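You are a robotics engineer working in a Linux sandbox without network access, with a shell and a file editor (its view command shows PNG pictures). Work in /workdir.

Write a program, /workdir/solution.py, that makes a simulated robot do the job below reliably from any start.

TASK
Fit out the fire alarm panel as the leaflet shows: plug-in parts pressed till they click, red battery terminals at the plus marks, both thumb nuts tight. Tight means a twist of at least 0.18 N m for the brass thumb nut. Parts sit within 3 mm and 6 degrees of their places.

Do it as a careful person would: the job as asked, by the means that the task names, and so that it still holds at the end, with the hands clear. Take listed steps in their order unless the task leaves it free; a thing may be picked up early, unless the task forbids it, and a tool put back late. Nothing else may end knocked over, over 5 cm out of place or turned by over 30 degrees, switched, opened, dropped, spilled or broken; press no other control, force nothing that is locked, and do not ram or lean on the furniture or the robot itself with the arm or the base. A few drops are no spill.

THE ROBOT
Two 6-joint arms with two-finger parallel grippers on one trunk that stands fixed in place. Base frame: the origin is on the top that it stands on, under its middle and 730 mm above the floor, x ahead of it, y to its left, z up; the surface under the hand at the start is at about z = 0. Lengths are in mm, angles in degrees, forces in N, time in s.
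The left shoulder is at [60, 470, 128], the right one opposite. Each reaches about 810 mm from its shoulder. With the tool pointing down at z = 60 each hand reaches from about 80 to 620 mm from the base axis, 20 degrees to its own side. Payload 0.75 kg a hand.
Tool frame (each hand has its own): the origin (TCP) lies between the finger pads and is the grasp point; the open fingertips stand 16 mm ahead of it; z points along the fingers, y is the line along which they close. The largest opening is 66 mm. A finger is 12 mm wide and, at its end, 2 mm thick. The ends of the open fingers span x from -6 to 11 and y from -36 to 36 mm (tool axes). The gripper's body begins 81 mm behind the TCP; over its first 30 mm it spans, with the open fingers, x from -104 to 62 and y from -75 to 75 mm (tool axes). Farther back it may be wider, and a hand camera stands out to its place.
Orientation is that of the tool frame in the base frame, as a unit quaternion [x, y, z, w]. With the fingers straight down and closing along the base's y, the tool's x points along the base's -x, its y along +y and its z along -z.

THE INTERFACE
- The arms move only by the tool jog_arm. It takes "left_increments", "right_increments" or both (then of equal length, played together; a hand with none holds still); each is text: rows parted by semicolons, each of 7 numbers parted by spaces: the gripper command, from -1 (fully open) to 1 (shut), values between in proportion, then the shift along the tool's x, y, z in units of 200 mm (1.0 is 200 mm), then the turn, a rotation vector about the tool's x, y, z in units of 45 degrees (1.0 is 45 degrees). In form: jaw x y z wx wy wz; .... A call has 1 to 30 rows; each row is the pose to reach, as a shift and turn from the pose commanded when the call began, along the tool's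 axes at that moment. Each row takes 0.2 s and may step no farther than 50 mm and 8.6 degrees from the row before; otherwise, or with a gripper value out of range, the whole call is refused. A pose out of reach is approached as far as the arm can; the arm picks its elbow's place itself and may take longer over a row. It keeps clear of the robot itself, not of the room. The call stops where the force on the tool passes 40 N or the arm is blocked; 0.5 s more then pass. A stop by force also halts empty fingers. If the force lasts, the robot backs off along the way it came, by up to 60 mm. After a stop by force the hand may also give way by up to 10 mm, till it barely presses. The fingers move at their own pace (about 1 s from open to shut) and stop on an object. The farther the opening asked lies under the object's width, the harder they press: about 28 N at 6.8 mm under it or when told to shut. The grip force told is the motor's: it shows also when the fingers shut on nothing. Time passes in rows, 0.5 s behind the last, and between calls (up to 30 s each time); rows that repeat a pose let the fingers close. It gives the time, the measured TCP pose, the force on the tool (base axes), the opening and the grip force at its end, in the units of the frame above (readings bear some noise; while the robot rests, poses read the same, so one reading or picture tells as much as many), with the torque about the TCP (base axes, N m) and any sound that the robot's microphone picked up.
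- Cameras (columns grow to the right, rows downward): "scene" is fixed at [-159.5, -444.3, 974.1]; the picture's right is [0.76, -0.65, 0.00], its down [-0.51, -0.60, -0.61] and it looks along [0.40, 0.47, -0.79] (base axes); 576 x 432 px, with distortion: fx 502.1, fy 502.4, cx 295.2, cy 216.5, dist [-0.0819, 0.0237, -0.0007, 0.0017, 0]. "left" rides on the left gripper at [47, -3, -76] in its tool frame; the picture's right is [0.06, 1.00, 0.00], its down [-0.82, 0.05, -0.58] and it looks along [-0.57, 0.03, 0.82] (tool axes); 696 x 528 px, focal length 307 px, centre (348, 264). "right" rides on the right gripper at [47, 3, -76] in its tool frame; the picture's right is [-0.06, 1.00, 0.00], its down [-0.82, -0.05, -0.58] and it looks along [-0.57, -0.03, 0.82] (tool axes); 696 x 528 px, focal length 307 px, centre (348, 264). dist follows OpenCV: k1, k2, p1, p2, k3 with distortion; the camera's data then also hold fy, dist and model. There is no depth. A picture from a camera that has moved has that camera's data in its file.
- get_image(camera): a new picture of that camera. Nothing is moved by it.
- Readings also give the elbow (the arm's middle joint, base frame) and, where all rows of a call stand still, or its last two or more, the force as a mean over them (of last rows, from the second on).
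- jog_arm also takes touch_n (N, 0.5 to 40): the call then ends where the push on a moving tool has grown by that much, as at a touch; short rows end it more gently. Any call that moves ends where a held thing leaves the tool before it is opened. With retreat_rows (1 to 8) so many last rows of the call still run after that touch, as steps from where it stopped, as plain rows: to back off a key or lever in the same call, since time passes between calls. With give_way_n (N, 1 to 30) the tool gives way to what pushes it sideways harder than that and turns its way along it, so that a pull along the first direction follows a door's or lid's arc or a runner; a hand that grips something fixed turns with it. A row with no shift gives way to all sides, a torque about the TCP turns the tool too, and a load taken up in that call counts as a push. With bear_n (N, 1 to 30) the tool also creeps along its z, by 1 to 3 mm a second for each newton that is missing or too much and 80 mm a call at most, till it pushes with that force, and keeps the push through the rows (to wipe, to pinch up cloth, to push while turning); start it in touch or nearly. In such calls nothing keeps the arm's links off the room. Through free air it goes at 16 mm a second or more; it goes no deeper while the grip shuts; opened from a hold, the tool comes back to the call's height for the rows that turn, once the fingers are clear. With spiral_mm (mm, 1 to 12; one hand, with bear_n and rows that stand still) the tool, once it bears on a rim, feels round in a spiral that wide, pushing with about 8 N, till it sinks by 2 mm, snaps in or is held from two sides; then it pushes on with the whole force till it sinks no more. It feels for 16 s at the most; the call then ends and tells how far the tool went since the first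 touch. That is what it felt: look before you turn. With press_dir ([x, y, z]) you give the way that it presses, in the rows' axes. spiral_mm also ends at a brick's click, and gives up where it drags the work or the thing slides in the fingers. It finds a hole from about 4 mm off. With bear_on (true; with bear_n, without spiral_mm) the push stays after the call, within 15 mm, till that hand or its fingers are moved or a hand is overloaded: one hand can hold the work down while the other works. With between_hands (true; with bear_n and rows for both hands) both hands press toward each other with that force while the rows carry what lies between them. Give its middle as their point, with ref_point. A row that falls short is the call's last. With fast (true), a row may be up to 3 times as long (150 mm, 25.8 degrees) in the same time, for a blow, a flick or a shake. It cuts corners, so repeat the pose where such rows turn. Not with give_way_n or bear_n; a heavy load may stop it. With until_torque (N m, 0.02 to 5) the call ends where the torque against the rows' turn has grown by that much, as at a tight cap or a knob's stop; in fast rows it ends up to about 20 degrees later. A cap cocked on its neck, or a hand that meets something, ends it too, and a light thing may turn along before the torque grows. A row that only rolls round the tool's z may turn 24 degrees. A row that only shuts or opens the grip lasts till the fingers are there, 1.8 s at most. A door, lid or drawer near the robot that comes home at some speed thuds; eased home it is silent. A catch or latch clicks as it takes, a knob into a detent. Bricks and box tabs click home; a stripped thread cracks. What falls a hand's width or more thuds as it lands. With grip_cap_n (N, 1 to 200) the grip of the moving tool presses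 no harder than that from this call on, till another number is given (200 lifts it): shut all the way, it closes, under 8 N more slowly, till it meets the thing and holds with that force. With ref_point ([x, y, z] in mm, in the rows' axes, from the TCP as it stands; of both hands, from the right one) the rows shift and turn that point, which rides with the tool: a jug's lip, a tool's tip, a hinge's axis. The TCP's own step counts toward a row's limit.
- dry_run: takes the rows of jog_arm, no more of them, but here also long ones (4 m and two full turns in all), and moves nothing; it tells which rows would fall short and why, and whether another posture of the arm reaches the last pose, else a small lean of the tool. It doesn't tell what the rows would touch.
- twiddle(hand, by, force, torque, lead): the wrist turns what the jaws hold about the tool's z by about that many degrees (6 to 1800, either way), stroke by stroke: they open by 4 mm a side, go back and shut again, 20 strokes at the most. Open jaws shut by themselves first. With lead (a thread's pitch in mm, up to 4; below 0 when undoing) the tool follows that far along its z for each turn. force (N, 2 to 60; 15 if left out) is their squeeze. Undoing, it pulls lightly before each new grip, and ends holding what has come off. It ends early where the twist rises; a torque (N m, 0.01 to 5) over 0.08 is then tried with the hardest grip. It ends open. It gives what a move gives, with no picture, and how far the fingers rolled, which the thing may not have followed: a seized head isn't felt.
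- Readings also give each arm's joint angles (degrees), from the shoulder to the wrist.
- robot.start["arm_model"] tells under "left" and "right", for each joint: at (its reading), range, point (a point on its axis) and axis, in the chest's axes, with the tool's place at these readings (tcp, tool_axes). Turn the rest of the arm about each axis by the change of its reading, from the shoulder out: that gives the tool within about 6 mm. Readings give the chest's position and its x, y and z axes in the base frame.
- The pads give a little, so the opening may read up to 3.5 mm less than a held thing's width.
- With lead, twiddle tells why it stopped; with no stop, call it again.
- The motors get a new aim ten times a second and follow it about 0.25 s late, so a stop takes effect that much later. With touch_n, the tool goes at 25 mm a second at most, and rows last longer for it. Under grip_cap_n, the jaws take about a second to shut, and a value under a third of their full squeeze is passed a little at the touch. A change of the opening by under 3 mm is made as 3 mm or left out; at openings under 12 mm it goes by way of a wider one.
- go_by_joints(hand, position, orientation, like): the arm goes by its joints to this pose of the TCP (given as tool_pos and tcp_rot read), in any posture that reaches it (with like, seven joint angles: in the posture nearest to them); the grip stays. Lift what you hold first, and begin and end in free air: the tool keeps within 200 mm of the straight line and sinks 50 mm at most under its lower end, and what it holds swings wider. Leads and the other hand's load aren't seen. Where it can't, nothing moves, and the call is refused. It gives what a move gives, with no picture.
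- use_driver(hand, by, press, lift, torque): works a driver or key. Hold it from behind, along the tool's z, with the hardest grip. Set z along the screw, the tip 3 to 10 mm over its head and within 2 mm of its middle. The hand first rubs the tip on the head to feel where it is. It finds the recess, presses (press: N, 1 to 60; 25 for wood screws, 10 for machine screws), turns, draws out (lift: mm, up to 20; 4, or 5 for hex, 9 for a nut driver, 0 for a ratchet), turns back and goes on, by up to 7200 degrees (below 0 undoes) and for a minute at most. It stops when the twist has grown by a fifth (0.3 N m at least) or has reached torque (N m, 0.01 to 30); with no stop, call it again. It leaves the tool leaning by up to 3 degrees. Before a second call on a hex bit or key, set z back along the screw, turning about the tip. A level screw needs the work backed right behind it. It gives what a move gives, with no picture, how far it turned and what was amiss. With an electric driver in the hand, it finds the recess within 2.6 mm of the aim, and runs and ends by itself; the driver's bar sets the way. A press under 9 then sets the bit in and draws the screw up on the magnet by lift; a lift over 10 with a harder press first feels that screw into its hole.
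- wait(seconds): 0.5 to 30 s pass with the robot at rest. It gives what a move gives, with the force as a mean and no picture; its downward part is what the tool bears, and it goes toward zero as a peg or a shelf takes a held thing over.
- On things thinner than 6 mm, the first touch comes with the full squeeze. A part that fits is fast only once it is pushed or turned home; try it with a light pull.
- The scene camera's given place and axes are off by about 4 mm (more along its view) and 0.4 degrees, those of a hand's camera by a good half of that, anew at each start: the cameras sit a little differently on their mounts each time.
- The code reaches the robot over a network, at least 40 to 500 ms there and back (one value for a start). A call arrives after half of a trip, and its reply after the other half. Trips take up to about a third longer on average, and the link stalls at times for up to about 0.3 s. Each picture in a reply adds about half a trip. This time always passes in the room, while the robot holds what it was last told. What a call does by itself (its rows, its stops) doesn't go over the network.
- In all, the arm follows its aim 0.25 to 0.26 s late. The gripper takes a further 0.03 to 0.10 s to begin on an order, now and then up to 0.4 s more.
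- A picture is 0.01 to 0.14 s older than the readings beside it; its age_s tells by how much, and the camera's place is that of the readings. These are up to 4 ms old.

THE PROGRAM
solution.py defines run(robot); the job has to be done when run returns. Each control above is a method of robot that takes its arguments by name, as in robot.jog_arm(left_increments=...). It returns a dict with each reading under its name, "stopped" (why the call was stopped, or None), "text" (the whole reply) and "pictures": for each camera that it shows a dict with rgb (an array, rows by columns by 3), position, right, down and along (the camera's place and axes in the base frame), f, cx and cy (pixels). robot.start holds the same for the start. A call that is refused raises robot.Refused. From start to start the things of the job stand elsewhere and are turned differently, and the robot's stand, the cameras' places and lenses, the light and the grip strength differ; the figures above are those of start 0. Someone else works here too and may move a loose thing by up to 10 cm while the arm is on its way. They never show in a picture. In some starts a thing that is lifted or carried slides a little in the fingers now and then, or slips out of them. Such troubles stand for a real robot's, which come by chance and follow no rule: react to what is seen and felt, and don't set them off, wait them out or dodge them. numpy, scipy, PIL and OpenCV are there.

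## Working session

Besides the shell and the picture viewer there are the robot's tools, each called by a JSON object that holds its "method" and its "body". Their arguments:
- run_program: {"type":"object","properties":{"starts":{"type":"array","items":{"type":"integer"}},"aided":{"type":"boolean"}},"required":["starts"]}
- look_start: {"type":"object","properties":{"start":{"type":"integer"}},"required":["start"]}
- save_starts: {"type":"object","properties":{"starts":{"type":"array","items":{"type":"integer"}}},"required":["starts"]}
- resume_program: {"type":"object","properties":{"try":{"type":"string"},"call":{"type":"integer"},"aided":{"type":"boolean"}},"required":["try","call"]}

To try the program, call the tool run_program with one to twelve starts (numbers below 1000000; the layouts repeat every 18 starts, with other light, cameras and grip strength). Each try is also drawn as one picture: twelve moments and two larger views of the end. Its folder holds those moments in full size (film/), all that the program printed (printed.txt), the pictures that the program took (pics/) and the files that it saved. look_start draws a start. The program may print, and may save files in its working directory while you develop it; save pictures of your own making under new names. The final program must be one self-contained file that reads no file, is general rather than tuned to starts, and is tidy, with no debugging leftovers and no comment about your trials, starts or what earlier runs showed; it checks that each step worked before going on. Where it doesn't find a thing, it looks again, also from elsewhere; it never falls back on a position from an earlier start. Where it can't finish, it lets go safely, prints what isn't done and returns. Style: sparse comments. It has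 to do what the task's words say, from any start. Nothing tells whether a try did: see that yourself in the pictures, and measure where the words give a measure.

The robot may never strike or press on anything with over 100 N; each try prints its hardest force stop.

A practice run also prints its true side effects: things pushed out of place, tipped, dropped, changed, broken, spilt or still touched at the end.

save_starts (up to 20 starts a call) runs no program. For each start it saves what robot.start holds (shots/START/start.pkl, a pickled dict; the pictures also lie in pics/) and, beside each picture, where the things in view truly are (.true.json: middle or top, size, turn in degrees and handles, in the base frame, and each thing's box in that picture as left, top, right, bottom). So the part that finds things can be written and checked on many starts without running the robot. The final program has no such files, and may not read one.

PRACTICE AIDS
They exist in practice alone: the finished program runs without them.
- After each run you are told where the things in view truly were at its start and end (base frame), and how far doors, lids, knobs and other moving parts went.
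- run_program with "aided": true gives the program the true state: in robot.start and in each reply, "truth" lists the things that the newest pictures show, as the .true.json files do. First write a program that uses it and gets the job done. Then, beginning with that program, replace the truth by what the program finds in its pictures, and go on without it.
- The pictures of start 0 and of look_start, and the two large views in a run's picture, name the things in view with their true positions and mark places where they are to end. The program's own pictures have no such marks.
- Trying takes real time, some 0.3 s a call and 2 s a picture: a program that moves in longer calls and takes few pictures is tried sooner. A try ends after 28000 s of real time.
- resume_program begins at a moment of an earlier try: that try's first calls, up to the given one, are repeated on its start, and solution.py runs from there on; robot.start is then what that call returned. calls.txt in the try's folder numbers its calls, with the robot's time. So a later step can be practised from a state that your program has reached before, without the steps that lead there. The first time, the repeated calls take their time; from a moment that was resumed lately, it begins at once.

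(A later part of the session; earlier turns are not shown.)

```bash
cd /workdir && cat src/25_detect.py src/27_held.py src/40_world.py
```

```text
# ---------------------------------------------------------------- recognising loose parts

def likeness(rgb, colour, light, sheen=0.0, tolerance=4.0):
    """How well pixels fit a surface of this colour under some light in that range, from 0 to 1."""
    colour = np.array(colour, np.float32)
    level, hue = rgb.mean(-1), colour - colour.mean()
    tinge = rgb - level[..., None]
    lit = np.clip(tinge @ hue / (hue @ hue) if size(hue) > 20 else level / colour.mean(), *light)
    rest = level - lit * colour.mean()
    rest -= np.clip(rest, -5 - sheen / 4, sheen)
    off = ((tinge - lit[..., None] * hue) ** 2).sum(-1) / (tolerance + 0.13 * lit * size(hue)) ** 2
    return np.exp(-0.5 * (off + (rest / 6) ** 2))


def surface(rgb, kind, solid, facing_up, shade=1.0):
    if kind is COVER:
        blue = (rgb[..., 2] - rgb[..., 0]) / (rgb.mean(-1) + 1)
        tinted = np.clip((blue - 0.015) / 0.04, 0, 1) * likeness(rgb, solid.colour, (0.5, 1.3), 0, 12)
        return np.maximum(tinted, 0.8 * (rgb.min(-1) > 185))
    if max(solid.colour) < 80 and solid is not kind.solids[0]:
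        return likeness(rgb, solid.colour, (0.25, 1.9 if facing_up else 1.3), 5, 6)
    if kind is NUT and facing_up:
        glare = (rgb[..., 1] > 195) & (rgb[..., 0] - rgb[..., 2] > 55)
        return np.maximum(likeness(rgb, solid.colour, (shade * kind.light[0], kind.light[1]), kind.sheen, kind.tolerance), glare)
    light = kind.light if facing_up else (0.27 * kind.light[0], 0.7 * kind.light[1] - 0.25 * (kind is RELAY))
    sheen = kind.sheen if solid is kind.solids[0] else 60
    return likeness(rgb, solid.colour, (shade * light[0], light[1]), sheen if facing_up else 0.6 * sheen, kind.tolerance)


def bare(rgb, kind):
    return 1 - surface(rgb, kind, kind.solids[0], True) if kind is COVER else likeness(rgb, TABLE, (0.6, 1.1), 0, 5)


class Patch:
    """A piece of a picture round a place, with the evidence for each of a kind's surfaces."""

    def __init__(self, view, kind, place, slack, solids, shade=1.0):
        self.view, self.kind, self.model = view, kind, Model(kind.solids)
        radius = size(kind.extent) / 2
        cube = np.array(list(itertools.product((-1, 1), repeat=3))) * 0.8
        inner, outer = view.box(place + cube * (radius + 2)), view.box(place + cube * (radius + 2 + slack))
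        self.step = max(np.sqrt(np.prod(inner[1] - inner[0])) / (46 if radius < 40 else 80), 1)
        self.rim = int(np.clip((inner[0] - outer[0]).max() / self.step, 1, 40))
        count = np.minimum(((inner[1] - inner[0]) / self.step).astype(int), 160) + 2 * self.rim
        self.pixels = inner[0] + (np.stack(np.meshgrid(*map(np.arange, count)), -1) - self.rim) * self.step
        self.scenery = view.scenery(solids, *outer)
        self.shown = view.sample(self.pixels, np.pad(view.free[1:-1, 1:-1], 1).astype(np.float32))[..., 0] > 0.5
        ground = self.shown.copy()
        if self.scenery:
            depth = self.scenery.cast(view, np.eye(4), self.pixels.reshape(-1, 2))[2].reshape(ground.shape)
            ground &= depth > 1e8
            self.shown &= depth > carry(inv(view.camera), place)[2] - 3
        rgb = view.sample(self.pixels, view.soft)
        greys = rgb[ground & (np.ptp(rgb, axis=2) < 0.09 * rgb.mean(2)) & (rgb.mean(2) > 68)]
        self.rgb = rgb = rgb * (TABLE / np.median(greys, 0) if len(greys) > 0.15 * ground.size else np.ones(3))
        self.likes = np.array([surface(rgb, kind, solid, up, shade) for solid in kind.solids for up in (False, True)])
        other = np.maximum(bare(rgb, kind), 0.35)
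        gains = self.likes - other
        self.gains = (np.concatenate([gains, -np.maximum(gains[:2].max(0), 0)[None] * ground]) * self.shown)

    def window(self, maps):
        return maps[..., self.rim:-self.rim, self.rim:-self.rim]

    def labels(self, T):
        """Which surface each pixel of the window would show; the last label is a band round the part."""
        pixels = self.pixels[self.rim:-self.rim, self.rim:-self.rim]
        solid, face, _ = self.model.cast(self.view, T, pixels.reshape(-1, 2))
        labels = np.where(solid < 0, -1, 2 * solid + (self.model.normals @ T[2, :3] > 0.7)[face])
        labels = labels.reshape(pixels.shape[:2])
        band = cv2.dilate((labels >= 0).astype(np.uint8), np.ones((7, 7), np.uint8)) > 0
        return np.where(band & (labels < 0), len(self.gains) - 1, labels)

    def slide(self, T, level):
        """The best score within the slack, and the pose that has it: as high as before, or as far from the camera."""
        labels = self.labels(T)
        scores = sum(cv2.matchTemplate(gain.astype(np.float32), (labels == i).astype(np.float32), cv2.TM_CCORR)
                     for i, gain in enumerate(self.gains))
        row, column = np.unravel_index(scores.argmax(), scores.shape)
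        centre = carry(T, self.kind.centre)
        pixel = self.view.project(centre) + (np.array([column, row]) - self.rim) * self.step
        place = self.view.at_height(pixel, centre[2]) if level else \
            self.view.eye + unit(self.view.rays(pixel)) * size(centre - self.view.eye)
        return scores.max(), shift(*(place - centre)) @ T

    def judge(self, T):
        """The score, the share of the part that looks right, the share of it in view, and the spill round it."""
        labels, shown = self.labels(T), self.window(self.shown)
        body, band = (labels >= 0) & (labels < len(self.likes)), labels == len(self.likes)
        gains = np.take_along_axis(self.window(self.gains), np.maximum(labels, 0)[None], 0)[0] * (labels >= 0)
        likes = np.take_along_axis(self.window(self.likes), np.clip(labels, 0, len(self.likes) - 1)[None], 0)[0]
        core = (cv2.erode(body.astype(np.uint8), np.ones((3, 3), np.uint8)) > 0) & shown
        if core.sum() < 12:
            return 0, 0, 0, 1
        return gains.sum(), likes[core].mean(), shown[body].mean(), -gains[band].mean()


def rests_of(kind):
    if kind is BAR:
        return [(UPRIGHT, 180), ((0, 1, 0), 180)]
    if kind is BATTERY:
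        return [(up, 360) for up in (UPRIGHT, (0, 1, 0), (1, 0, 0), (-1, 0, 0))]
    if kind is COVER:
        return [(UPRIGHT, 180)]
    if kind.round:
        return [(UPRIGHT, 1), ((0, 1, 0), 360), ((0, 0, -1), 1)]
    return [(UPRIGHT, 180), ((0, 1, 0), 360), ((1, 0, 0), 360), ((0, 0, -1), 180)]


def locate(view, kind, guesses, slack, solids, spread=(4, 4, 1.0, 0.4, 0.4, 6), level=True):
    """The part near one of the guessed poses, or None."""
    place = np.mean([carry(T, kind.centre) for T in guesses], 0)
    patch = Patch(view, kind, place, slack, solids)
    centred, found = Model([solid.moved(shift(*-kind.centre)) for solid in kind.solids]), []
    ranked, tried = sorted((patch.slide(T, level) for T in guesses), key=lambda item: -item[0]), collections.Counter()
    for score, T in ranked:
        up = Thing(kind, T).up
        if score <= 0 or tried[up] > 2 or score < (0.8 if tried[up] else 0.6) * ranked[0][0]:
            continue
        tried[up] += 1
        reaches = np.maximum(np.array([3, 2, 1.2, 1, 1]) * patch.step, 2).round()
        fit = Fit(centred, view, T @ shift(*kind.centre), spread, reaches, max(patch.step * 1.5, 2.5), patch.scenery)
        T = fit.pose @ shift(*-kind.centre)
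        score, right, shown, spill = patch.judge(T)
        found.append((score * fit.share, T, fit.share, right, shown, spill))
    DBG['last'] = (0, 0, 0, 0, patch, guesses[0], [])  # DBG
    if not found:
        return None
    _, T, share, right, shown, spill = max(found, key=lambda item: item[0])
    DBG['last'] = (share, right, shown, spill, patch, T, [f[0] for f in found])  # DBG
    if share < 0.55 or right < 0.5 or shown < 0.55 or spill > (0.3 if kind is BATTERY else 0.17):
        return None
    return Thing(kind, T, share * right * shown * (1 - spill), size(view.eye - place))


def blobs(view, kind, ground):
    """Places where the kind's colour shows in about the right amount."""
    ground = ground[::2, ::2]
    rgb, mask = view.even[::2, ::2][ground], np.zeros(ground.shape, np.uint8)
    mask[ground] = np.maximum(*(surface(rgb, kind, kind.solids[0], up) for up in (False, True))) - bare(rgb, kind) > 0.4
    _, _, stats, middles = cv2.connectedComponentsWithStats(cv2.morphologyEx(mask, cv2.MORPH_OPEN, np.ones((2, 2), np.uint8)))
    a, b, c = sorted(kind.extent)
    for area, middle in zip(stats[1:, 4], middles[1:] * 2):
        place = view.at_height(middle, a * 0.7)
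        ray = carry(inv(view.camera), place)
        area *= (2 * ray[2] / view.f) ** 2 * ray[2] / size(ray)
        if 0.25 * a * c < area < 1.3 * (a * b + b * c + a * c) and size(ray) < 420:
            yield place


def search(view, kind, place, solids):
    step = 7.5 if kind.extent[0] > 60 else 15
    guesses = [shift(*place[:2]) @ turn('z', yaw) @ kind.resting(up)
               for up, span in rests_of(kind) for yaw in np.arange(0, span, step)]
    DBG['searches'] = DBG.get('searches', 0) + 1  # DBG
    return locate(view, kind, guesses, 8 + 0.2 * kind.extent[0], solids)


def any_edge(points, steps, sides):
    return np.ones(len(points), bool), np.zeros(len(points), bool)


def by_outline(view, kind, expected, pivot, axis, angles, slides, spread, scenery=None):
    """Turns and slides a part in the pivot's frame till it lies on edges; returns its pose and how sure that is.

    Close to the hand a part is in its shadow, so edges of either sign count.
    """
    points, normals, _, _ = Model(kind.solids).marks(view, expected, 4, scenery)
    if len(points) < 20:
        return expected, 0.0
    soft = cv2.GaussianBlur(np.sqrt(view.image + 10), (0, 0), 1.1)
    slopes = np.concatenate([cv2.Sobel(soft, -1, 1, 0), cv2.Sobel(soft, -1, 0, 1)], 2)
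    local, slides, found = carry(inv(pivot) @ expected, points), np.array(list(itertools.product(*slides))), []
    weights = 1 / ((normals @ normals.T) ** 4).sum(1)
    for angle in angles:
        places = carry(pivot, carry(turn(axis, angle), local) + slides[:, None])
        cell = np.clip(np.round(view.project(places)).astype(int), 0, [view.width - 1, view.height - 1])
        slope = slopes[cell[..., 1], cell[..., 0]]
        across = np.linalg.norm(slope[..., :3] * normals[:, :1] + slope[..., 3:] * normals[:, 1:], axis=2)
        along = np.linalg.norm(slope[..., :3] * normals[:, 1:] - slope[..., 3:] * normals[:, :1], axis=2)
        scores = np.clip((across - along) / 1.2, 0, 1) @ weights / weights.sum()
        scores -= 0.08 * np.minimum(np.hypot(np.linalg.norm(slides / [3, 3, 5], axis=1), angle / 6), 1.5)
        found.append((scores.max(), angle, slides[scores.argmax()]))
    score, angle, slide = max(found, key=lambda item: item[0])
    start = shift(*slide) @ turn(axis, angle) @ inv(pivot) @ expected
    axes = np.kron(np.eye(2), pivot[:3, :3])
    fit = Fit(Model([solid.moved(start) for solid in kind.solids]), view, pivot, axes @ np.diag(np.square(spread)) @ axes.T,
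              (3, 2, 2), 3, scenery, any_edge)
    DBG['held'] = (score, angle, slide, fit.share)  # DBG
    return fit.pose @ start, fit.share * score


def in_fingers(view, kind, expected):
    """How a part sits in the hand, and how sure that is."""
    found, slides = [], (np.arange(-8, 8.1, 0.5), (-0.6, 0, 0.6), np.arange(-9, 9.1, 0.75))
    for sunk in (0, 13):
        found.append(by_outline(view, kind, shift(z=-sunk) @ view.tool @ expected, view.tool @ shift(*(TIP - [0, 0, 6])), 'y',
                                np.arange(-21, 22, 3), slides, (1.5, 0.4, 1.5, 0.5, 1.5, 0.5)))
        if found[0][1] > 0.45:
            break
    T, sure = max(found, key=lambda item: item[1])
    return inv(view.tool) @ T, sure


def sits_alike(before, view, kind, held):
    """Whether the markings of a held part lie just where they did in an earlier picture."""
    inside = before.covered(Thing(kind, before.tool @ held).solids()) & before.free
    inside = cv2.erode(inside.astype(np.uint8), np.ones((9, 9), np.uint8)) > 0
    greys = [np.log(image.mean(2) + 10) for image in (before.image, view.image)]
    marks = [(cv2.GaussianBlur(grey, (0, 0), 1.2) - cv2.GaussianBlur(grey, (0, 0), 2))[inside] for grey in greys]
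    return inside.sum() > 100 and np.corrcoef(marks)[0, 1] > 0.65


def confirm(view, kind, expected, solids, slack=11):
    """A part close under the hand, if it stands about as expected, or None."""
    centre, run = carry(expected, kind.centre), np.arange(-slack, slack + 0.1, 0.65)
    scenery = view.scenery(solids, *view.box(corners_of(Thing(kind, expected).box()), 60))
    angles = [0] if kind.round and abs(expected[2, 2]) > 0.9 else np.arange(-4, 5) * min(3, 150 / kind.extent[0])
    T, sure = max((by_outline(view, kind, shift(z=z) @ expected, shift(*centre), 'z', angles, (run, run, [0]),
                              (1.5, 1.5, 1, 0.4, 0.4, 2), scenery) for z in ((0, 3.2) if kind is COVER else (0,))),
                  key=lambda found: found[1])
    right = Patch(view, kind, carry(T, kind.centre), 1, solids, shade=0.5).judge(T)[1]
    DBG['conf'] = (sure, 1, right, T)  # DBG
    if sure * (right + 0.3) > 0.16 if kind is COVER else min(sure, right) > 0.52 or sure > 0.64 and right > 0.28:
        return Thing(kind, T, sure * max(right, 0.55), size(centre - view.eye))
    return None


def by_red_mark(view, T):
    """Of the poses that give a battery this outline, the one whose red terminal mark lies on red."""
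    red = view.soft[..., 0] - view.soft[..., 1:].max(2) > 0.2 * view.soft[..., 0] + 5
    red = cv2.dilate(red.astype(np.float32), np.ones((9, 9), np.uint8))
    mark, about = BATTERY.solids[1].high, shift(*BATTERY.centre)

    def score(P):
        points = carry(P, mark.mean(0) + 0.6 * (mark - mark.mean(0)))
        shown = view.shows(points) & (unit(view.eye - points) @ P[:3, 2] > 0.1)
        return (view.sample(view.project(points), red)[:, 0] - 0.3) @ shown

    return max([T] + [T @ about @ turn(axis, 180) @ inv(about) for axis in 'zxy'], key=score)


def recognise(view, thing, solids):
    """The part close under the hand, as expected or turned end for end, or None."""
    about = shift(*thing.centre)
    rivals = [about @ turn('z', 180) @ inv(about) @ thing.pose] if thing.up[2] == 0 or thing.kind is BATTERY else \
        [thing.pose @ shift(z=thing.kind.extent[2]) @ turn('x', 180)] if thing.kind.foot or thing.kind is NUT else []
    seen, *others = (confirm(view, thing.kind, T, solids) for T in (thing.pose, *rivals))
    seen = next((other for other in others if other and (not seen or other.quality > 1.1 * seen.quality)), seen)
    if seen and thing.kind is BATTERY:
        nearest = min((seen.pose, shift(*seen.centre) @ turn('z', 180) @ shift(*-seen.centre) @ seen.pose),
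                      key=lambda T: size(offset(T, thing.pose)[3:]))
        seen.pose = by_red_mark(view, nearest)
    return seen
# ---------------------------------------------------------------- what stands where

WORK_AREA = np.array([[-440, -456], [340, 560]])
LEAFLET_WIDTH, LEAFLET_HEIGHT, LEAFLET_LEAN = 420, 297, 30


def block(x0, x1, y0, y1, top):
    return shift((x0 + x1) / 2, (y0 + y1) / 2), np.array([(x1 - x0) / 2, (y1 - y0) / 2, top]), 0


def post(place, radius, top):
    return shift(*place[:2]), np.array([radius, radius, top]), radius


def solid_of(box, colour=BLACK):
    T, half, rounding = box
    outline = circle(0, 0, 2 * half[0], 10) if rounding else rectangle(0, 0, *2 * half[:2])
    return prism(outline, -half[2] * (T[2, 3] > 0), half[2], colour).moved(T)


def corners_of(box, scale=1.0):
    return carry(box[0], np.array(list(itertools.product((-1, 1), repeat=3))) * box[1] * scale)


class Space:
    """Obstacles: boxes, each a pose, three half lengths and the radius of its edges along z."""

    def __init__(self, boxes):
        poses, self.halves, self.radii = map(np.array, zip(*boxes))
        self.axes, self.places = poses[:, :3, :3], poses[:, None, :3, 3]

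    def distances(self, points, chosen=slice(None)):
        over = np.abs((points - self.places[chosen]) @ self.axes[chosen]) - self.halves[chosen, None]
        radii = self.radii[chosen, None]
        flat = np.hypot(np.maximum(over[..., 0] + radii, 0), np.maximum(over[..., 1] + radii, 0)) - radii
        return np.hypot(np.maximum(flat, 0), np.maximum(over[..., 2], 0))

    def clearance(self, points):
        """Each point's distance from the nearest obstacle, at least where that is under 60 mm."""
        middle = points.mean(0, keepdims=True)
        near = self.distances(middle)[:, 0] < np.linalg.norm(points - middle, axis=1).max() + 60
        return self.distances(points, near).min(0, initial=200)


def find_leaflet(views):
    """The pose of the leaflet's foot, from its pale outline in several views."""
    t, lean = np.linspace(0.04, 0.96, 14), np.radians(LEAFLET_LEAN)
    slope, across = np.array([np.sin(lean), 0, np.cos(lean)]), np.array([0, 1.0, 0])
    outline = np.r_[np.outer(t - 0.5, across) * LEAFLET_WIDTH,
                    np.vstack([np.outer(t, slope) * LEAFLET_HEIGHT + side * across * LEAFLET_WIDTH / 2 for side in (-1, 1)])]
    inward = np.repeat([slope, across, -across], len(t), 0)
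    pictures = [cv2.GaussianBlur(view.image @ np.float32([2.3, 0.3, -1.6]), (0, 0), 1.5) for view in views]
    for view, picture in zip(views, pictures):
        picture[~view.free | view.covered([solid_of(block(-100, 100, -165, 165, RIM_TOP))], 2)] = np.nan
    best = np.array([148.0, 0.0, 0.0])
    for spans, steps, width in (((48, 120, 12), (6, 8, 3), 6), ((8, 10, 3), (2, 2, 0.75), 3)):
        tries = best + np.array(list(itertools.product(*(np.arange(-a, a + 0.1, b) for a, b in zip(spans, steps)))))
        tries = tries[tries[:, 0] - 165 * np.abs(np.radians(tries[:, 2])) > 92]
        poses = np.array([shift(x, y) @ turn('z', yaw) for x, y, yaw in tries])
        inner, outer = ((outline + side * width * inward) @ poses[:, :3, :3].transpose(0, 2, 1) + poses[:, None, :3, 3]
                        for side in (1, -1))
        scores = 0
        for view, picture in zip(views, pictures):
            step = view.sample(view.project(inner), picture) - view.sample(view.project(outer), picture)
            scores += np.nansum(np.clip(step[..., 0], -30, 30) * view.shows(inner), 1)
        best = tries[scores.argmax()]
    log('leaflet', best, scores.max())  # DBG
    return shift(*best[:2]) @ turn('z', best[2])


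class World:
    def __init__(self, arms, leaflet):
        self.arms, self.things = arms, []
        self.panel = panel_solids()
        face = leaflet @ turn('y', LEAFLET_LEAN) @ shift(30, 0, LEAFLET_HEIGHT / 2)
        self.leaflet = face, np.array([31, LEAFLET_WIDTH / 2 + 2, LEAFLET_HEIGHT / 2]), 0
        behind = leaflet @ shift(160), np.array([90, LEAFLET_WIDTH / 2, 110]), 0
        self.stands = [post(arms[0].base[:3, 3], radius, top) for radius, top in ((52, 50), (40, 900))]
        for arm in arms:
            self.stands += [post(carry(arm.base, arm.shoulder), radius, top) for radius, top in ((104, 22), (72, 200))]
        (_, y0), (x1, y1) = WORK_AREA
        beyond = [block(x1, 900, -900, 900, 900), block(-900, x1, y1 + 30, 900, 130),
                  block(-170, x1, -900, y0, 88), block(125, x1, -900, y0 - 10, 300)]
        tray = [block(-100, 100, -165, 165, BLOCK_TOP), block(-74, -42, 63, 141, BLOCK_TOP + SOCKET_DEPTH)]
        tray += [block(x - 2, x + 2, -165, 165, RIM_TOP) for x in (-98.5, 98.5)]
        tray += [block(-100, 100, y - 2, y + 2, RIM_TOP) for y in (-163.5, 163.5)]
        self.studs = [post((0, y), 3, STUD_TOP) for y in STUDS]
        self.fixed = [self.leaflet, behind, *self.stands, *beyond, *tray, *self.studs]
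        lugs = [block(-13, 13, y - 12, y + 12, 2) for y in (-174, 174)]
        self.backdrop = [solid_of(box, (175, 170, 160)) for box in (self.leaflet, behind, *lugs)]
        self.backdrop += map(solid_of, self.stands)

    def loose(self, kind=None):
        return [thing for thing in self.things if not thing.fitted and kind in (None, thing.kind)]

    def missing(self):
        return [kind for kind in KINDS if sum(thing.kind is kind for thing in self.things) < kind.count]

    def solids(self, but=None):
        return self.panel + self.backdrop + [s for thing in self.things if thing is not but for s in thing.solids()]

    def space(self, arm, but=None):
        other = self.arms[1 - self.arms.index(arm)]
        idle = other.rest_pose() @ shift(-25, 0, -100), np.array([95, 80, 120]), 0
        return Space([*self.fixed, idle, *(thing.box() for thing in self.things if thing is not but)])

    def ground(self, view):
        """The pixels that should show the bare table."""
        pixels = np.stack(np.meshgrid(np.arange(0, view.width, 4), np.arange(0, view.height, 4)), -1)
        places = view.at_height(pixels + 1.5, 10)[..., :2]
        inside = ((places > WORK_AREA[0]) & (places < WORK_AREA[1])).all(-1).astype(np.uint8)
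        inside = cv2.resize(inside, (view.width, view.height), interpolation=cv2.INTER_NEAREST) > 0
        return inside & view.free & ~view.covered(self.solids(), 3)

    def take_in(self, view, but=None):
        """Follows the known loose parts in a view, and adds those that are new."""
        for thing in sorted(self.loose(), key=lambda thing: size(thing.centre - view.eye)):
            distance, solids = size(thing.centre - view.eye), self.solids(thing)
            if thing is but or distance > 380 or view.shows(corners_of(thing.box(), 0.8)).mean() < 0.6:
                continue
            seen = locate(view, thing.kind, [thing.pose], 9, solids)
            if seen:
                thing.misses = 0
                if seen.quality / distance > 0.8 * thing.quality / thing.distance or size(seen.centre - thing.centre) > 8:
                    thing.lay(seen.pose)
                    thing.quality, thing.distance = seen.quality, distance
            elif view.sees(corners_of(thing.box()), solids).all():
                log('   missed', thing.kind.name, thing.centre, np.array(DBG['last'][:4]))  # DBG
                thing.misses += 1
                if thing.misses > 1:
                    self.things.remove(thing)
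        ground, solids = self.ground(view), self.solids()
        if not ground.any():
            return
        found = [search(view, kind, place, solids) for kind in KINDS for place in blobs(view, kind, ground)]
        for thing in sorted(filter(None, found), key=lambda thing: -thing.quality):
            self.add(thing.lay(thing.pose))

    def add(self, thing):
        """Takes a find as real unless something better known stands in its place."""
        def overlaps(a, b):
            return Space([b]).clearance(np.r_[corners_of(a, 0.5), [a[0][:3, 3]]]).min() == 0

        rivals = [other for other in self.things if overlaps(thing.box(), other.box()) or overlaps(other.box(), thing.box())]
        if thing.quality > 0.4 and all(not other.fitted and other.quality < 0.85 * thing.quality for other in rivals) \
                and not any(overlaps(thing.box(), box) for box in (self.leaflet, *self.stands)):
            log('   new', thing.kind.name, thing.centre, thing.up, '%.2f' % thing.quality, [o.kind.name for o in rivals])  # DBG
            self.things = [other for other in self.things if other not in rivals] + [thing]
```

```bash
cd /workdir && cat src/30_arm.py
```

```text
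# ---------------------------------------------------------------- the arms

UPPER_ARM, ELBOW_CRANK, FOREARM, HAND, REACH = 305.85, 11.23, 300.0, 199.7, 603.0
JOINT_LOW = np.array([-120, -95, 19, -100, 12, -171.0])
JOINT_HIGH = np.array([120, 67, 153, 100, 123, 171.0])
STIFFNESS = np.array([2.0, 5.2, 4.2, 1.0, 2.2, 0.5])  # N m per degree
HEAVY = np.array([False, True, True, False, False, False])
STILL = np.zeros(6)
FULL_GRIP, LIGHT_GRIP, BACK_OFF, LIFT = 200, 12, 42, 22


def gravity_load(q):
    """Roughly how hard gravity turns each joint."""
    forearm = turn('y', q[1] + q[2])
    wrist = forearm @ turn('z', q[3])
    moment = np.cross((wrist @ turn('y', q[4]))[:3, 2], [0, 0, -1])
    elbow = forearm[0, 2] + 0.15 * moment[1]
    shoulder = elbow + 1.3 * np.sin(np.radians(q[1] + ELBOW_CRANK))
    return np.array([0, shoulder, elbow, moment @ forearm[:3, 2], moment @ wrist[:3, 1], 0])


def slopes(function, q):
    """The twist of a pose for a degree at each joint."""
    T = function(q)
    return np.array([offset(function(q + step), T) for step in np.eye(6) * 0.01]).T * 100


class Arm:
    """One arm. Joint vectors are as read; `errors` (offsets, flex, camera mount) turn them into true poses.

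    The joints stick: `slack` tells for each, from -1 to 1, to which side of its play it was last driven.
    """

    def __init__(self, robot, side):
        self.robot, self.side, self.sign = robot, side, -1 if side == 'left' else 1
        model = robot.start['arm_model'][side]
        self.shoulder = np.round(robot.start['chest position']) + model['point'][1]
        self.errors, self.base = np.zeros(16), np.eye(4)
        self.slack, self.opening, self.clicked, self.pops = np.zeros(6), 66.0, False, []
        self.read(robot.start)
        self.anchor()
        picture = robot.start['pictures'][side]
        axes = Rotation.from_matrix(np.array([picture['right'], picture['down'], picture['along']]).T).as_matrix()
        camera = pose(axes, picture['position'])
        self.stated_mount = inv(self.forward(self.q)) @ camera
        self.tint = View(picture, camera, self.stated_mount, self.gap).table_tint()

    def read(self, reply):
        side, weights = self.side, 1 / np.r_[[0.15] * 3, [0.035] * 3]
        DBG['time'] = reply['time_s']; DBG['calls'] += 1; DBG['grip'] = reply[side + '_gripper_force']  # DBG
        stated = pose(Rotation.from_quat(reply[side + '_tcp_rot']).as_matrix(), reply[side + '_tool_pos'])
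        angles = np.delete(reply[side + '_joint angles'], 2)
        J, miss = slopes(self.forward, angles) * weights[:, None], offset(stated, self.forward(angles)) * weights
        self.q = angles + np.linalg.solve(J.T @ J + np.eye(6) / 0.03 ** 2, J.T @ miss)
        self.gap, self.force = reply[side + '_finger_gap'], self.base[:3, :3] @ reply[side + '_contact_force']
        self.twist = float(reply[side + '_ft_torque'] @ -stated[:3, 2])
        self.text, self.stopped = reply['text'], reply['stopped']
        self.clicked |= 'snap' in self.text
        if 'heard' in self.text or 'short' in self.text: log('   TEXT', [l for l in self.text.split('\n') if 'heard' in l or 'short' in l])  # DBG
        return reply

    def elbow(self, q):
        return shift(*self.shoulder) @ turn('z', self.sign * q[0]) @ turn('y', q[1] + ELBOW_CRANK) @ shift(z=UPPER_ARM)

    def forward(self, q):
        wrist = self.elbow(q) @ turn('y', q[2] - ELBOW_CRANK) @ shift(z=FOREARM) @ turn('z', self.sign * q[3])
        return wrist @ turn('y', q[4]) @ turn('z', self.sign * q[5]) @ shift(z=HAND)

    def inverse(self, T):
        w = T[:3, 3] - HAND * T[:3, 2] - self.shoulder
        reach = np.clip(size(w), 10, UPPER_ARM + FOREARM - 1e-6)
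        bend = np.degrees(np.arccos((reach ** 2 - UPPER_ARM ** 2 - FOREARM ** 2) / (2 * UPPER_ARM * FOREARM)))
        lift = np.degrees(np.arctan2(size(w[:2]), w[2])
                          - np.arccos((reach ** 2 + UPPER_ARM ** 2 - FOREARM ** 2) / (2 * reach * UPPER_ARM)))
        M = (turn('z', heading(w)) @ turn('y', lift + bend)).T[:3, :3] @ T[:3, :3]
        return np.array([self.sign * heading(w), lift - ELBOW_CRANK, bend + ELBOW_CRANK, self.sign * heading(M[:, 2]),
                         np.degrees(np.arccos(np.clip(M[2, 2], -1, 1))), self.sign * heading([-M[2, 0], M[2, 1]])])

    @staticmethod
    def bend(q, errors):
        return errors[:6] + np.r_[0, errors[6:10], 0] * gravity_load(q)

    def tool(self, q=None):
        q = self.q if q is None else q
        return self.base @ self.forward(q + self.bend(q, self.errors))

    def mount(self):
        return nudge(self.stated_mount, self.errors[10:])

    def aim(self, T):
        q = self.inverse(inv(self.base) @ T)
        return q - self.bend(q - self.errors[:6], self.errors)

    def reachable(self, T):
        """The pose, leaning just so far that the wrist is within reach."""
        ray = T[:3, 3] - carry(self.base, self.shoulder)
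        allowed = np.arccos(np.clip((size(ray) ** 2 + HAND ** 2 - REACH ** 2) / (2 * size(ray) * HAND), -1, 1))
        excess = np.degrees(np.arccos(np.clip(unit(ray) @ T[:3, 2], -1, 1)) - allowed)
        return nudge(T, np.r_[0, 0, 0, excess * unit(np.cross(T[:3, 2], ray))]) if excess > 0 else T

    def margin(self, T):
        """Degrees left to the nearest joint limit at this pose."""
        q = self.aim(T)
        return float(min((q - JOINT_LOW).min(), (JOINT_HIGH - q).min()))

    def rest_pose(self):
        return self.base @ pointing((260, -self.sign * 440, 210))

    def viewing(self, target, distance, yaw, lean, row=200):
        """The tool pose that shows the target in the middle of that row of the picture."""
        T = pointing((0, 0, 0), yaw, lean)
        camera = T @ self.mount()
        return shift(*(target - carry(camera, distance * unit(np.array([0, (row - 264) / 307, 1]))))) @ T

    def look(self):
        reply = self.robot.get_image(camera=self.side)
        picture = reply['pictures'][self.side]
        DBG['calls'] += 1; DBG['keys'] = list(reply)  # DBG
        view = View(picture, self.tool() @ self.mount(), self.mount(), self.gap)
        view.arm, view.q = self, self.q
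        view.balance(self.tint)
        view.index = len(DBG['pics']); DBG['pics'].append(dict(pic={k: v for k, v in picture.items() if k != 'rgb'}, side=self.side, q=self.q, gap=self.gap, camera=view.camera, mount=view.mount, base=self.base, tint=self.tint, truth=reply.get('truth'), time=DBG['time'], call=DBG['calls']))  # DBG
        return view

    def command(self, q, slack):
        """The pose to ask for so that the joints, which sag and stick, come to rest at q."""
        load = gravity_load(q)[1]
        sag = np.array([0, 0.65 * load - 0.5, 0, 0, 0, 0])
        friction = np.array([0.14, 0.4 + 0.13 * abs(load), 0.4, 0.17, 0.2, 0.2])
        return self.forward(q - sag + friction * slack)

    def give(self, q, force):
        """How far the joints yield when the fingertips push with that force."""
        return np.degrees(slopes(lambda q: self.tool(q) @ shift(*TIP), q)[:3].T / 1000) @ force / STIFFNESS

    def fine(self, q, point=shift(*TIP)):
        """Joint steps that take a point a millimetre along x and y, sparing the heavy joints, and straight down."""
        J, side = slopes(lambda q: self.tool(q) @ point, q), np.zeros((6, 3))
        side[[0, 4, 5]] = np.linalg.inv(J[np.ix_([0, 1, 5], [0, 4, 5])])
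        down = -J[2] / STIFFNESS * HEAVY
        down -= side @ (J @ down)[[0, 1, 5]]
        return side[:, :2], down / -(J[2] @ down)

    def anchor(self):
        """Takes the present pose, which has to be in free air, as the outcome of the standing command."""
        self.aimed, self.ordered = self.q, self.command(self.q, self.slack)

    def jog(self, rows, **options):
        jaw, start = np.clip(1 - self.opening / 33, -1, 1), self.q
        text = '; '.join(' '.join('%.5f' % v for v in (jaw, *row[:3] / 200, *row[3:] / 45)) for row in rows)
        try:
            self.read(self.robot.jog_arm(**{self.side + '_increments': text}, **options))
        except self.robot.Refused as refusal:
            raise Trouble('a move of the %s arm was refused: %s' % (self.side, refusal))
        self.ordered = self.ordered @ nudge(np.eye(4), rows[-1])
        if 'pop' in self.text:
            self.pops += [carry(self.tool(q), TIP) for q in (start, self.q)]
        if self.stopped or 'now the measured one' in self.text:
            self.aimed, self.ordered = self.q, self.forward(self.q)
        if self.q[2] < ELBOW_CRANK + 2:
            self.bend_elbow()
        if 'spiral_mm' in options: log('   TEXT', [l for l in self.text.split('\n') if not l.startswith(('left_', 'right_', 'chest', 'time', 'stops so')) and 'joints allow' not in l])  # DBG
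        if DBG['time'] > DBG.get('limit', 1e9): raise SystemExit('time limit')  # DBG
        if self.stopped and ('left the tool' in self.stopped or not {'bear_n', 'until_torque'} & set(options)):
            log('   stopped:', self.stopped)  # DBG
            raise Trouble('the %s arm was %s' % (self.side, self.stopped))

    def bend_elbow(self):
        """An elbow that gets quite straight may go on to the wrong side, and would stay there."""
        q, stopped = self.aim(self.reachable(self.tool())), self.stopped
        slack = np.clip(q - self.q, -1, 1)
        T = self.command(q, slack)
        log('   ELBOW', self.q, q)  # DBG
        try:
            self.read(self.robot.go_by_joints(hand=self.side, position=T[:3, 3].tolist(), like=np.insert(q, 2, 0).tolist(),
                                              orientation=Rotation.from_matrix(T[:3, :3]).as_quat().tolist()))
            self.aimed, self.ordered, self.slack, self.stopped = self.q, T, slack, stopped
        except self.robot.Refused as refusal:
            print('The %s elbow stays straight: %s' % (self.side, refusal))
        log('   ELBOW now', self.q, self.force)  # DBG

    def steer(self, steps):
        """Goes through joint vectors, each with its slack and with a further turn that makes the joints push."""
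        poses = [self.ordered]
        for q, slack, push in steps:
            start = poses[-1]
            change = offset(self.command(q + push, slack), start)
            count = int(max(size(change[:3]) / 48, size(change[3:]) / 8.3)) + 1
            poses += [nudge(start, change * k / count) for k in range(1, count + 1)]
        self.aimed, self.slack, _ = steps[-1]
        while len(poses) > 1:
            rows = [offset(inv(poses[0]) @ T, np.eye(4)) for T in poses[1:31]]
            rows = list(itertools.takewhile(lambda row: size(row[3:]) < 170, rows))
            self.ordered = poses[0]
            self.jog(rows)
            poses = [self.ordered] + poses[len(rows) + 1:]

    def between(self, start, goal, step):
        change = offset(self.forward(goal), self.forward(start))
        count = int(max(size(change[:3]) / step, size(change[3:]) / 6.5, np.abs(goal - start).max() / 6.5)) + 1
        return [start + (goal - start) * k / count for k in range(1, count + 1)]

    def traced(self, path):
        """Steps through these joint vectors, with the slack that each move takes up."""
        steps = [(self.aimed, self.slack, 0)]
        for q in path:
            steps.append((q, np.clip(steps[-1][1] + (q - steps[-1][0]) / 0.08, -1, 1), 0))
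        return steps[1:]

    def follow(self, stations, step=30.0):
        """Moves through joint vectors in free air."""
        legs = zip([self.aimed, *stations], stations)
        self.steer(self.traced([q for a, b in legs for q in self.between(a, b, step)]))
        self.anchor()

    def straight(self, *goals, step=12.0):
        path = []
        for start, goal in zip([self.tool(self.aimed), *goals], goals):
            change = offset(goal, start)
            count = int(max(size(change[:3]) / step, size(change[3:]) / 6)) + 1
            path += [self.aim(self.reachable(nudge(start, change * k / count))) for k in range(1, count + 1)]
        return path

    def slide(self, *goals, step=12.0):
        """Moves the tool in straight lines through these poses."""
        self.follow(self.straight(*goals, step=step))

    def settle(self, goal, within, tries=3, by=()):
        """Comes down to the pose, each time from the same side of the joints' play; returns what is left over."""
        q = self.aim(self.reachable(goal))
        down = self.fine(q)[1]
        above = q - 3 * down - np.where(down < 0, -0.17, 0.17)
        lead = self.straight(*by, self.tool(above))[:-1]
        for _ in range(tries):
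            self.follow([*lead, above, above, q])
            miss, lead = offset(self.tool(q) @ shift(*TIP), self.tool() @ shift(*TIP)), []
            log('      settle', miss)  # DBG
            if size(miss * [1, 1, 0.5, 0.5, 0.5, 1]) < within:
                break
        return miss

    def push(self, force):
        """Pushes straight down with about this force, and not sideways."""
        before, start = self.ordered, self.inverse(self.ordered)
        change = self.give(self.q, self.force - [0, 0, force])
        count = int(max(abs(self.force[2] - force) / 3, size(offset(self.forward(start + change), before)[:3]) / 4)) + 1
        self.jog([offset(inv(before) @ self.forward(start + change * (k + 1) / count), np.eye(4)) for k in range(count)])
        self.aimed, self.slack = self.q, np.zeros(6)

    def ease(self):
        self.push(0)
        self.anchor()

    def bear(self, force, rows, **options):
        """Goes down till it bears on something, and keeps bearing through the rows."""
        self.jog(rows, bear_n=force, press_dir=[float(v) for v in -self.tool()[2, :3]], **options)
        self.aimed, self.slack, self.ordered = self.q, np.zeros(6), self.forward(self.q)

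    @property
    def roll(self):
        return self.sign * self.q[5]

    def rolling(self, angle, step=23.0):
        """Rows that turn the hand about its own axis till the wrist stands at that angle."""
        count = int(abs(angle - self.roll) / step) + 1
        return [np.r_[STILL[:5], (angle - self.roll) * (k + 1) / count] for k in range(count)]

    def set_jaws(self, opening, **options):
        self.opening = opening
        self.jog([STILL], **options)

    def holds(self, width):
        return self.opening == 0 and self.gap > width - 5

    def let_go(self, opening):
        self.set_jaws(opening)
        self.slide(self.tool(self.aimed) @ shift(z=-BACK_OFF))


class Calibration:
    """Finds where the panel stands and the arms' errors from the hand cameras' views of panel and fingers."""

    ARM_SPREAD = np.r_[2, 1.5, 1.5, 4, 2, 2, [0.4] * 4, 2.5, 2.5, 4, [0.3] * 3]
    SPREAD = np.r_[60, 60, 2.5, 10, ARM_SPREAD, ARM_SPREAD]
    NOISE = np.r_[[0.45] * 3, [0.1] * 3]

    def __init__(self, arms):
        self.arms, self.sightings, self.mounts = arms, [], {}
        self.start_at(np.zeros(3), 0)

    def start_at(self, place, yaw):
        self.guess = np.r_[place[:2], 0, yaw, np.zeros(32)]
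        self.values, self.covariance = self.guess.copy(), np.diag(self.SPREAD ** 2)
        self.publish()

    def columns(self, arm):
        return np.r_[0:4, np.arange(16) + 4 + 16 * self.arms.index(arm)]

    @staticmethod
    def base(values):
        return inv(shift(*values[:3]) @ turn('z', values[3]))

    def publish(self):
        for arm in self.arms:
            arm.base, arm.errors = self.base(self.values), self.values[self.columns(arm)[4:]]

    def camera(self, arm, q, own):
        return self.base(own) @ arm.forward(q + arm.bend(q, own[4:])) @ nudge(arm.stated_mount, own[14:])

    def linearised(self, arm, q):
        own = self.values[self.columns(arm)]
        camera, J = self.camera(arm, q, own), np.zeros((6, len(self.values)))
        for column, step in zip(self.columns(arm), np.eye(len(own)) * 0.01):
            J[:, column] = offset(self.camera(arm, q, own + step), camera) / 0.01
        return camera, J

    @staticmethod
    def lever(camera):
        """Turns a twist about the camera into the same motion about the work frame's origin."""
        L = np.eye(6)
        L[:3, 3:] = np.radians(np.cross(camera[:3, 3], np.eye(3)).T)
        return L

    def spread(self, view):
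        """The covariance of the panel's apparent pose in this view."""
        camera, J = self.linearised(view.arm, view.q)
        L = self.lever(camera)
        return L @ (J @ self.covariance @ J.T + np.diag(self.NOISE ** 2)) @ L.T

    def add_panel(self, view, fit):
        camera = inv(fit.pose) @ view.camera
        L = self.lever(view.camera)
        noise = np.linalg.inv(L.T @ fit.information @ L + 1e-4 * np.eye(6)) + np.diag(self.NOISE ** 2)
        self.sightings.append([view.arm, view.q, camera, np.linalg.inv(noise), None])
        self.solve()

    def add_fingers(self, arm, place):
        self.mounts[arm] = place - arm.stated_mount[:3, 3]
        self.solve()

    def solve(self):
        for _ in range(2):
            H = np.diag(self.SPREAD ** -2.0)
            wish = H @ self.guess
            for arm, place in self.mounts.items():
                columns, weight = self.columns(arm)[14:17], np.array([0.5, 0.3, 0.5]) ** -2
                H[columns, columns] += weight
                wish[columns] += weight * place
            for sighting in self.sightings:
                arm, q, seen, weight, linear = sighting
                if linear is None or np.abs(linear[0] - self.values).max() > 0.5:
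                    camera, J = self.linearised(arm, q)
                    linear = sighting[4] = self.values, J, offset(seen, camera) + J @ self.values
                H += linear[1].T @ weight @ linear[1]
                wish += linear[1].T @ weight @ linear[2]
            self.covariance = np.linalg.inv(H)
            self.values = self.covariance @ wish
        self.publish()
```

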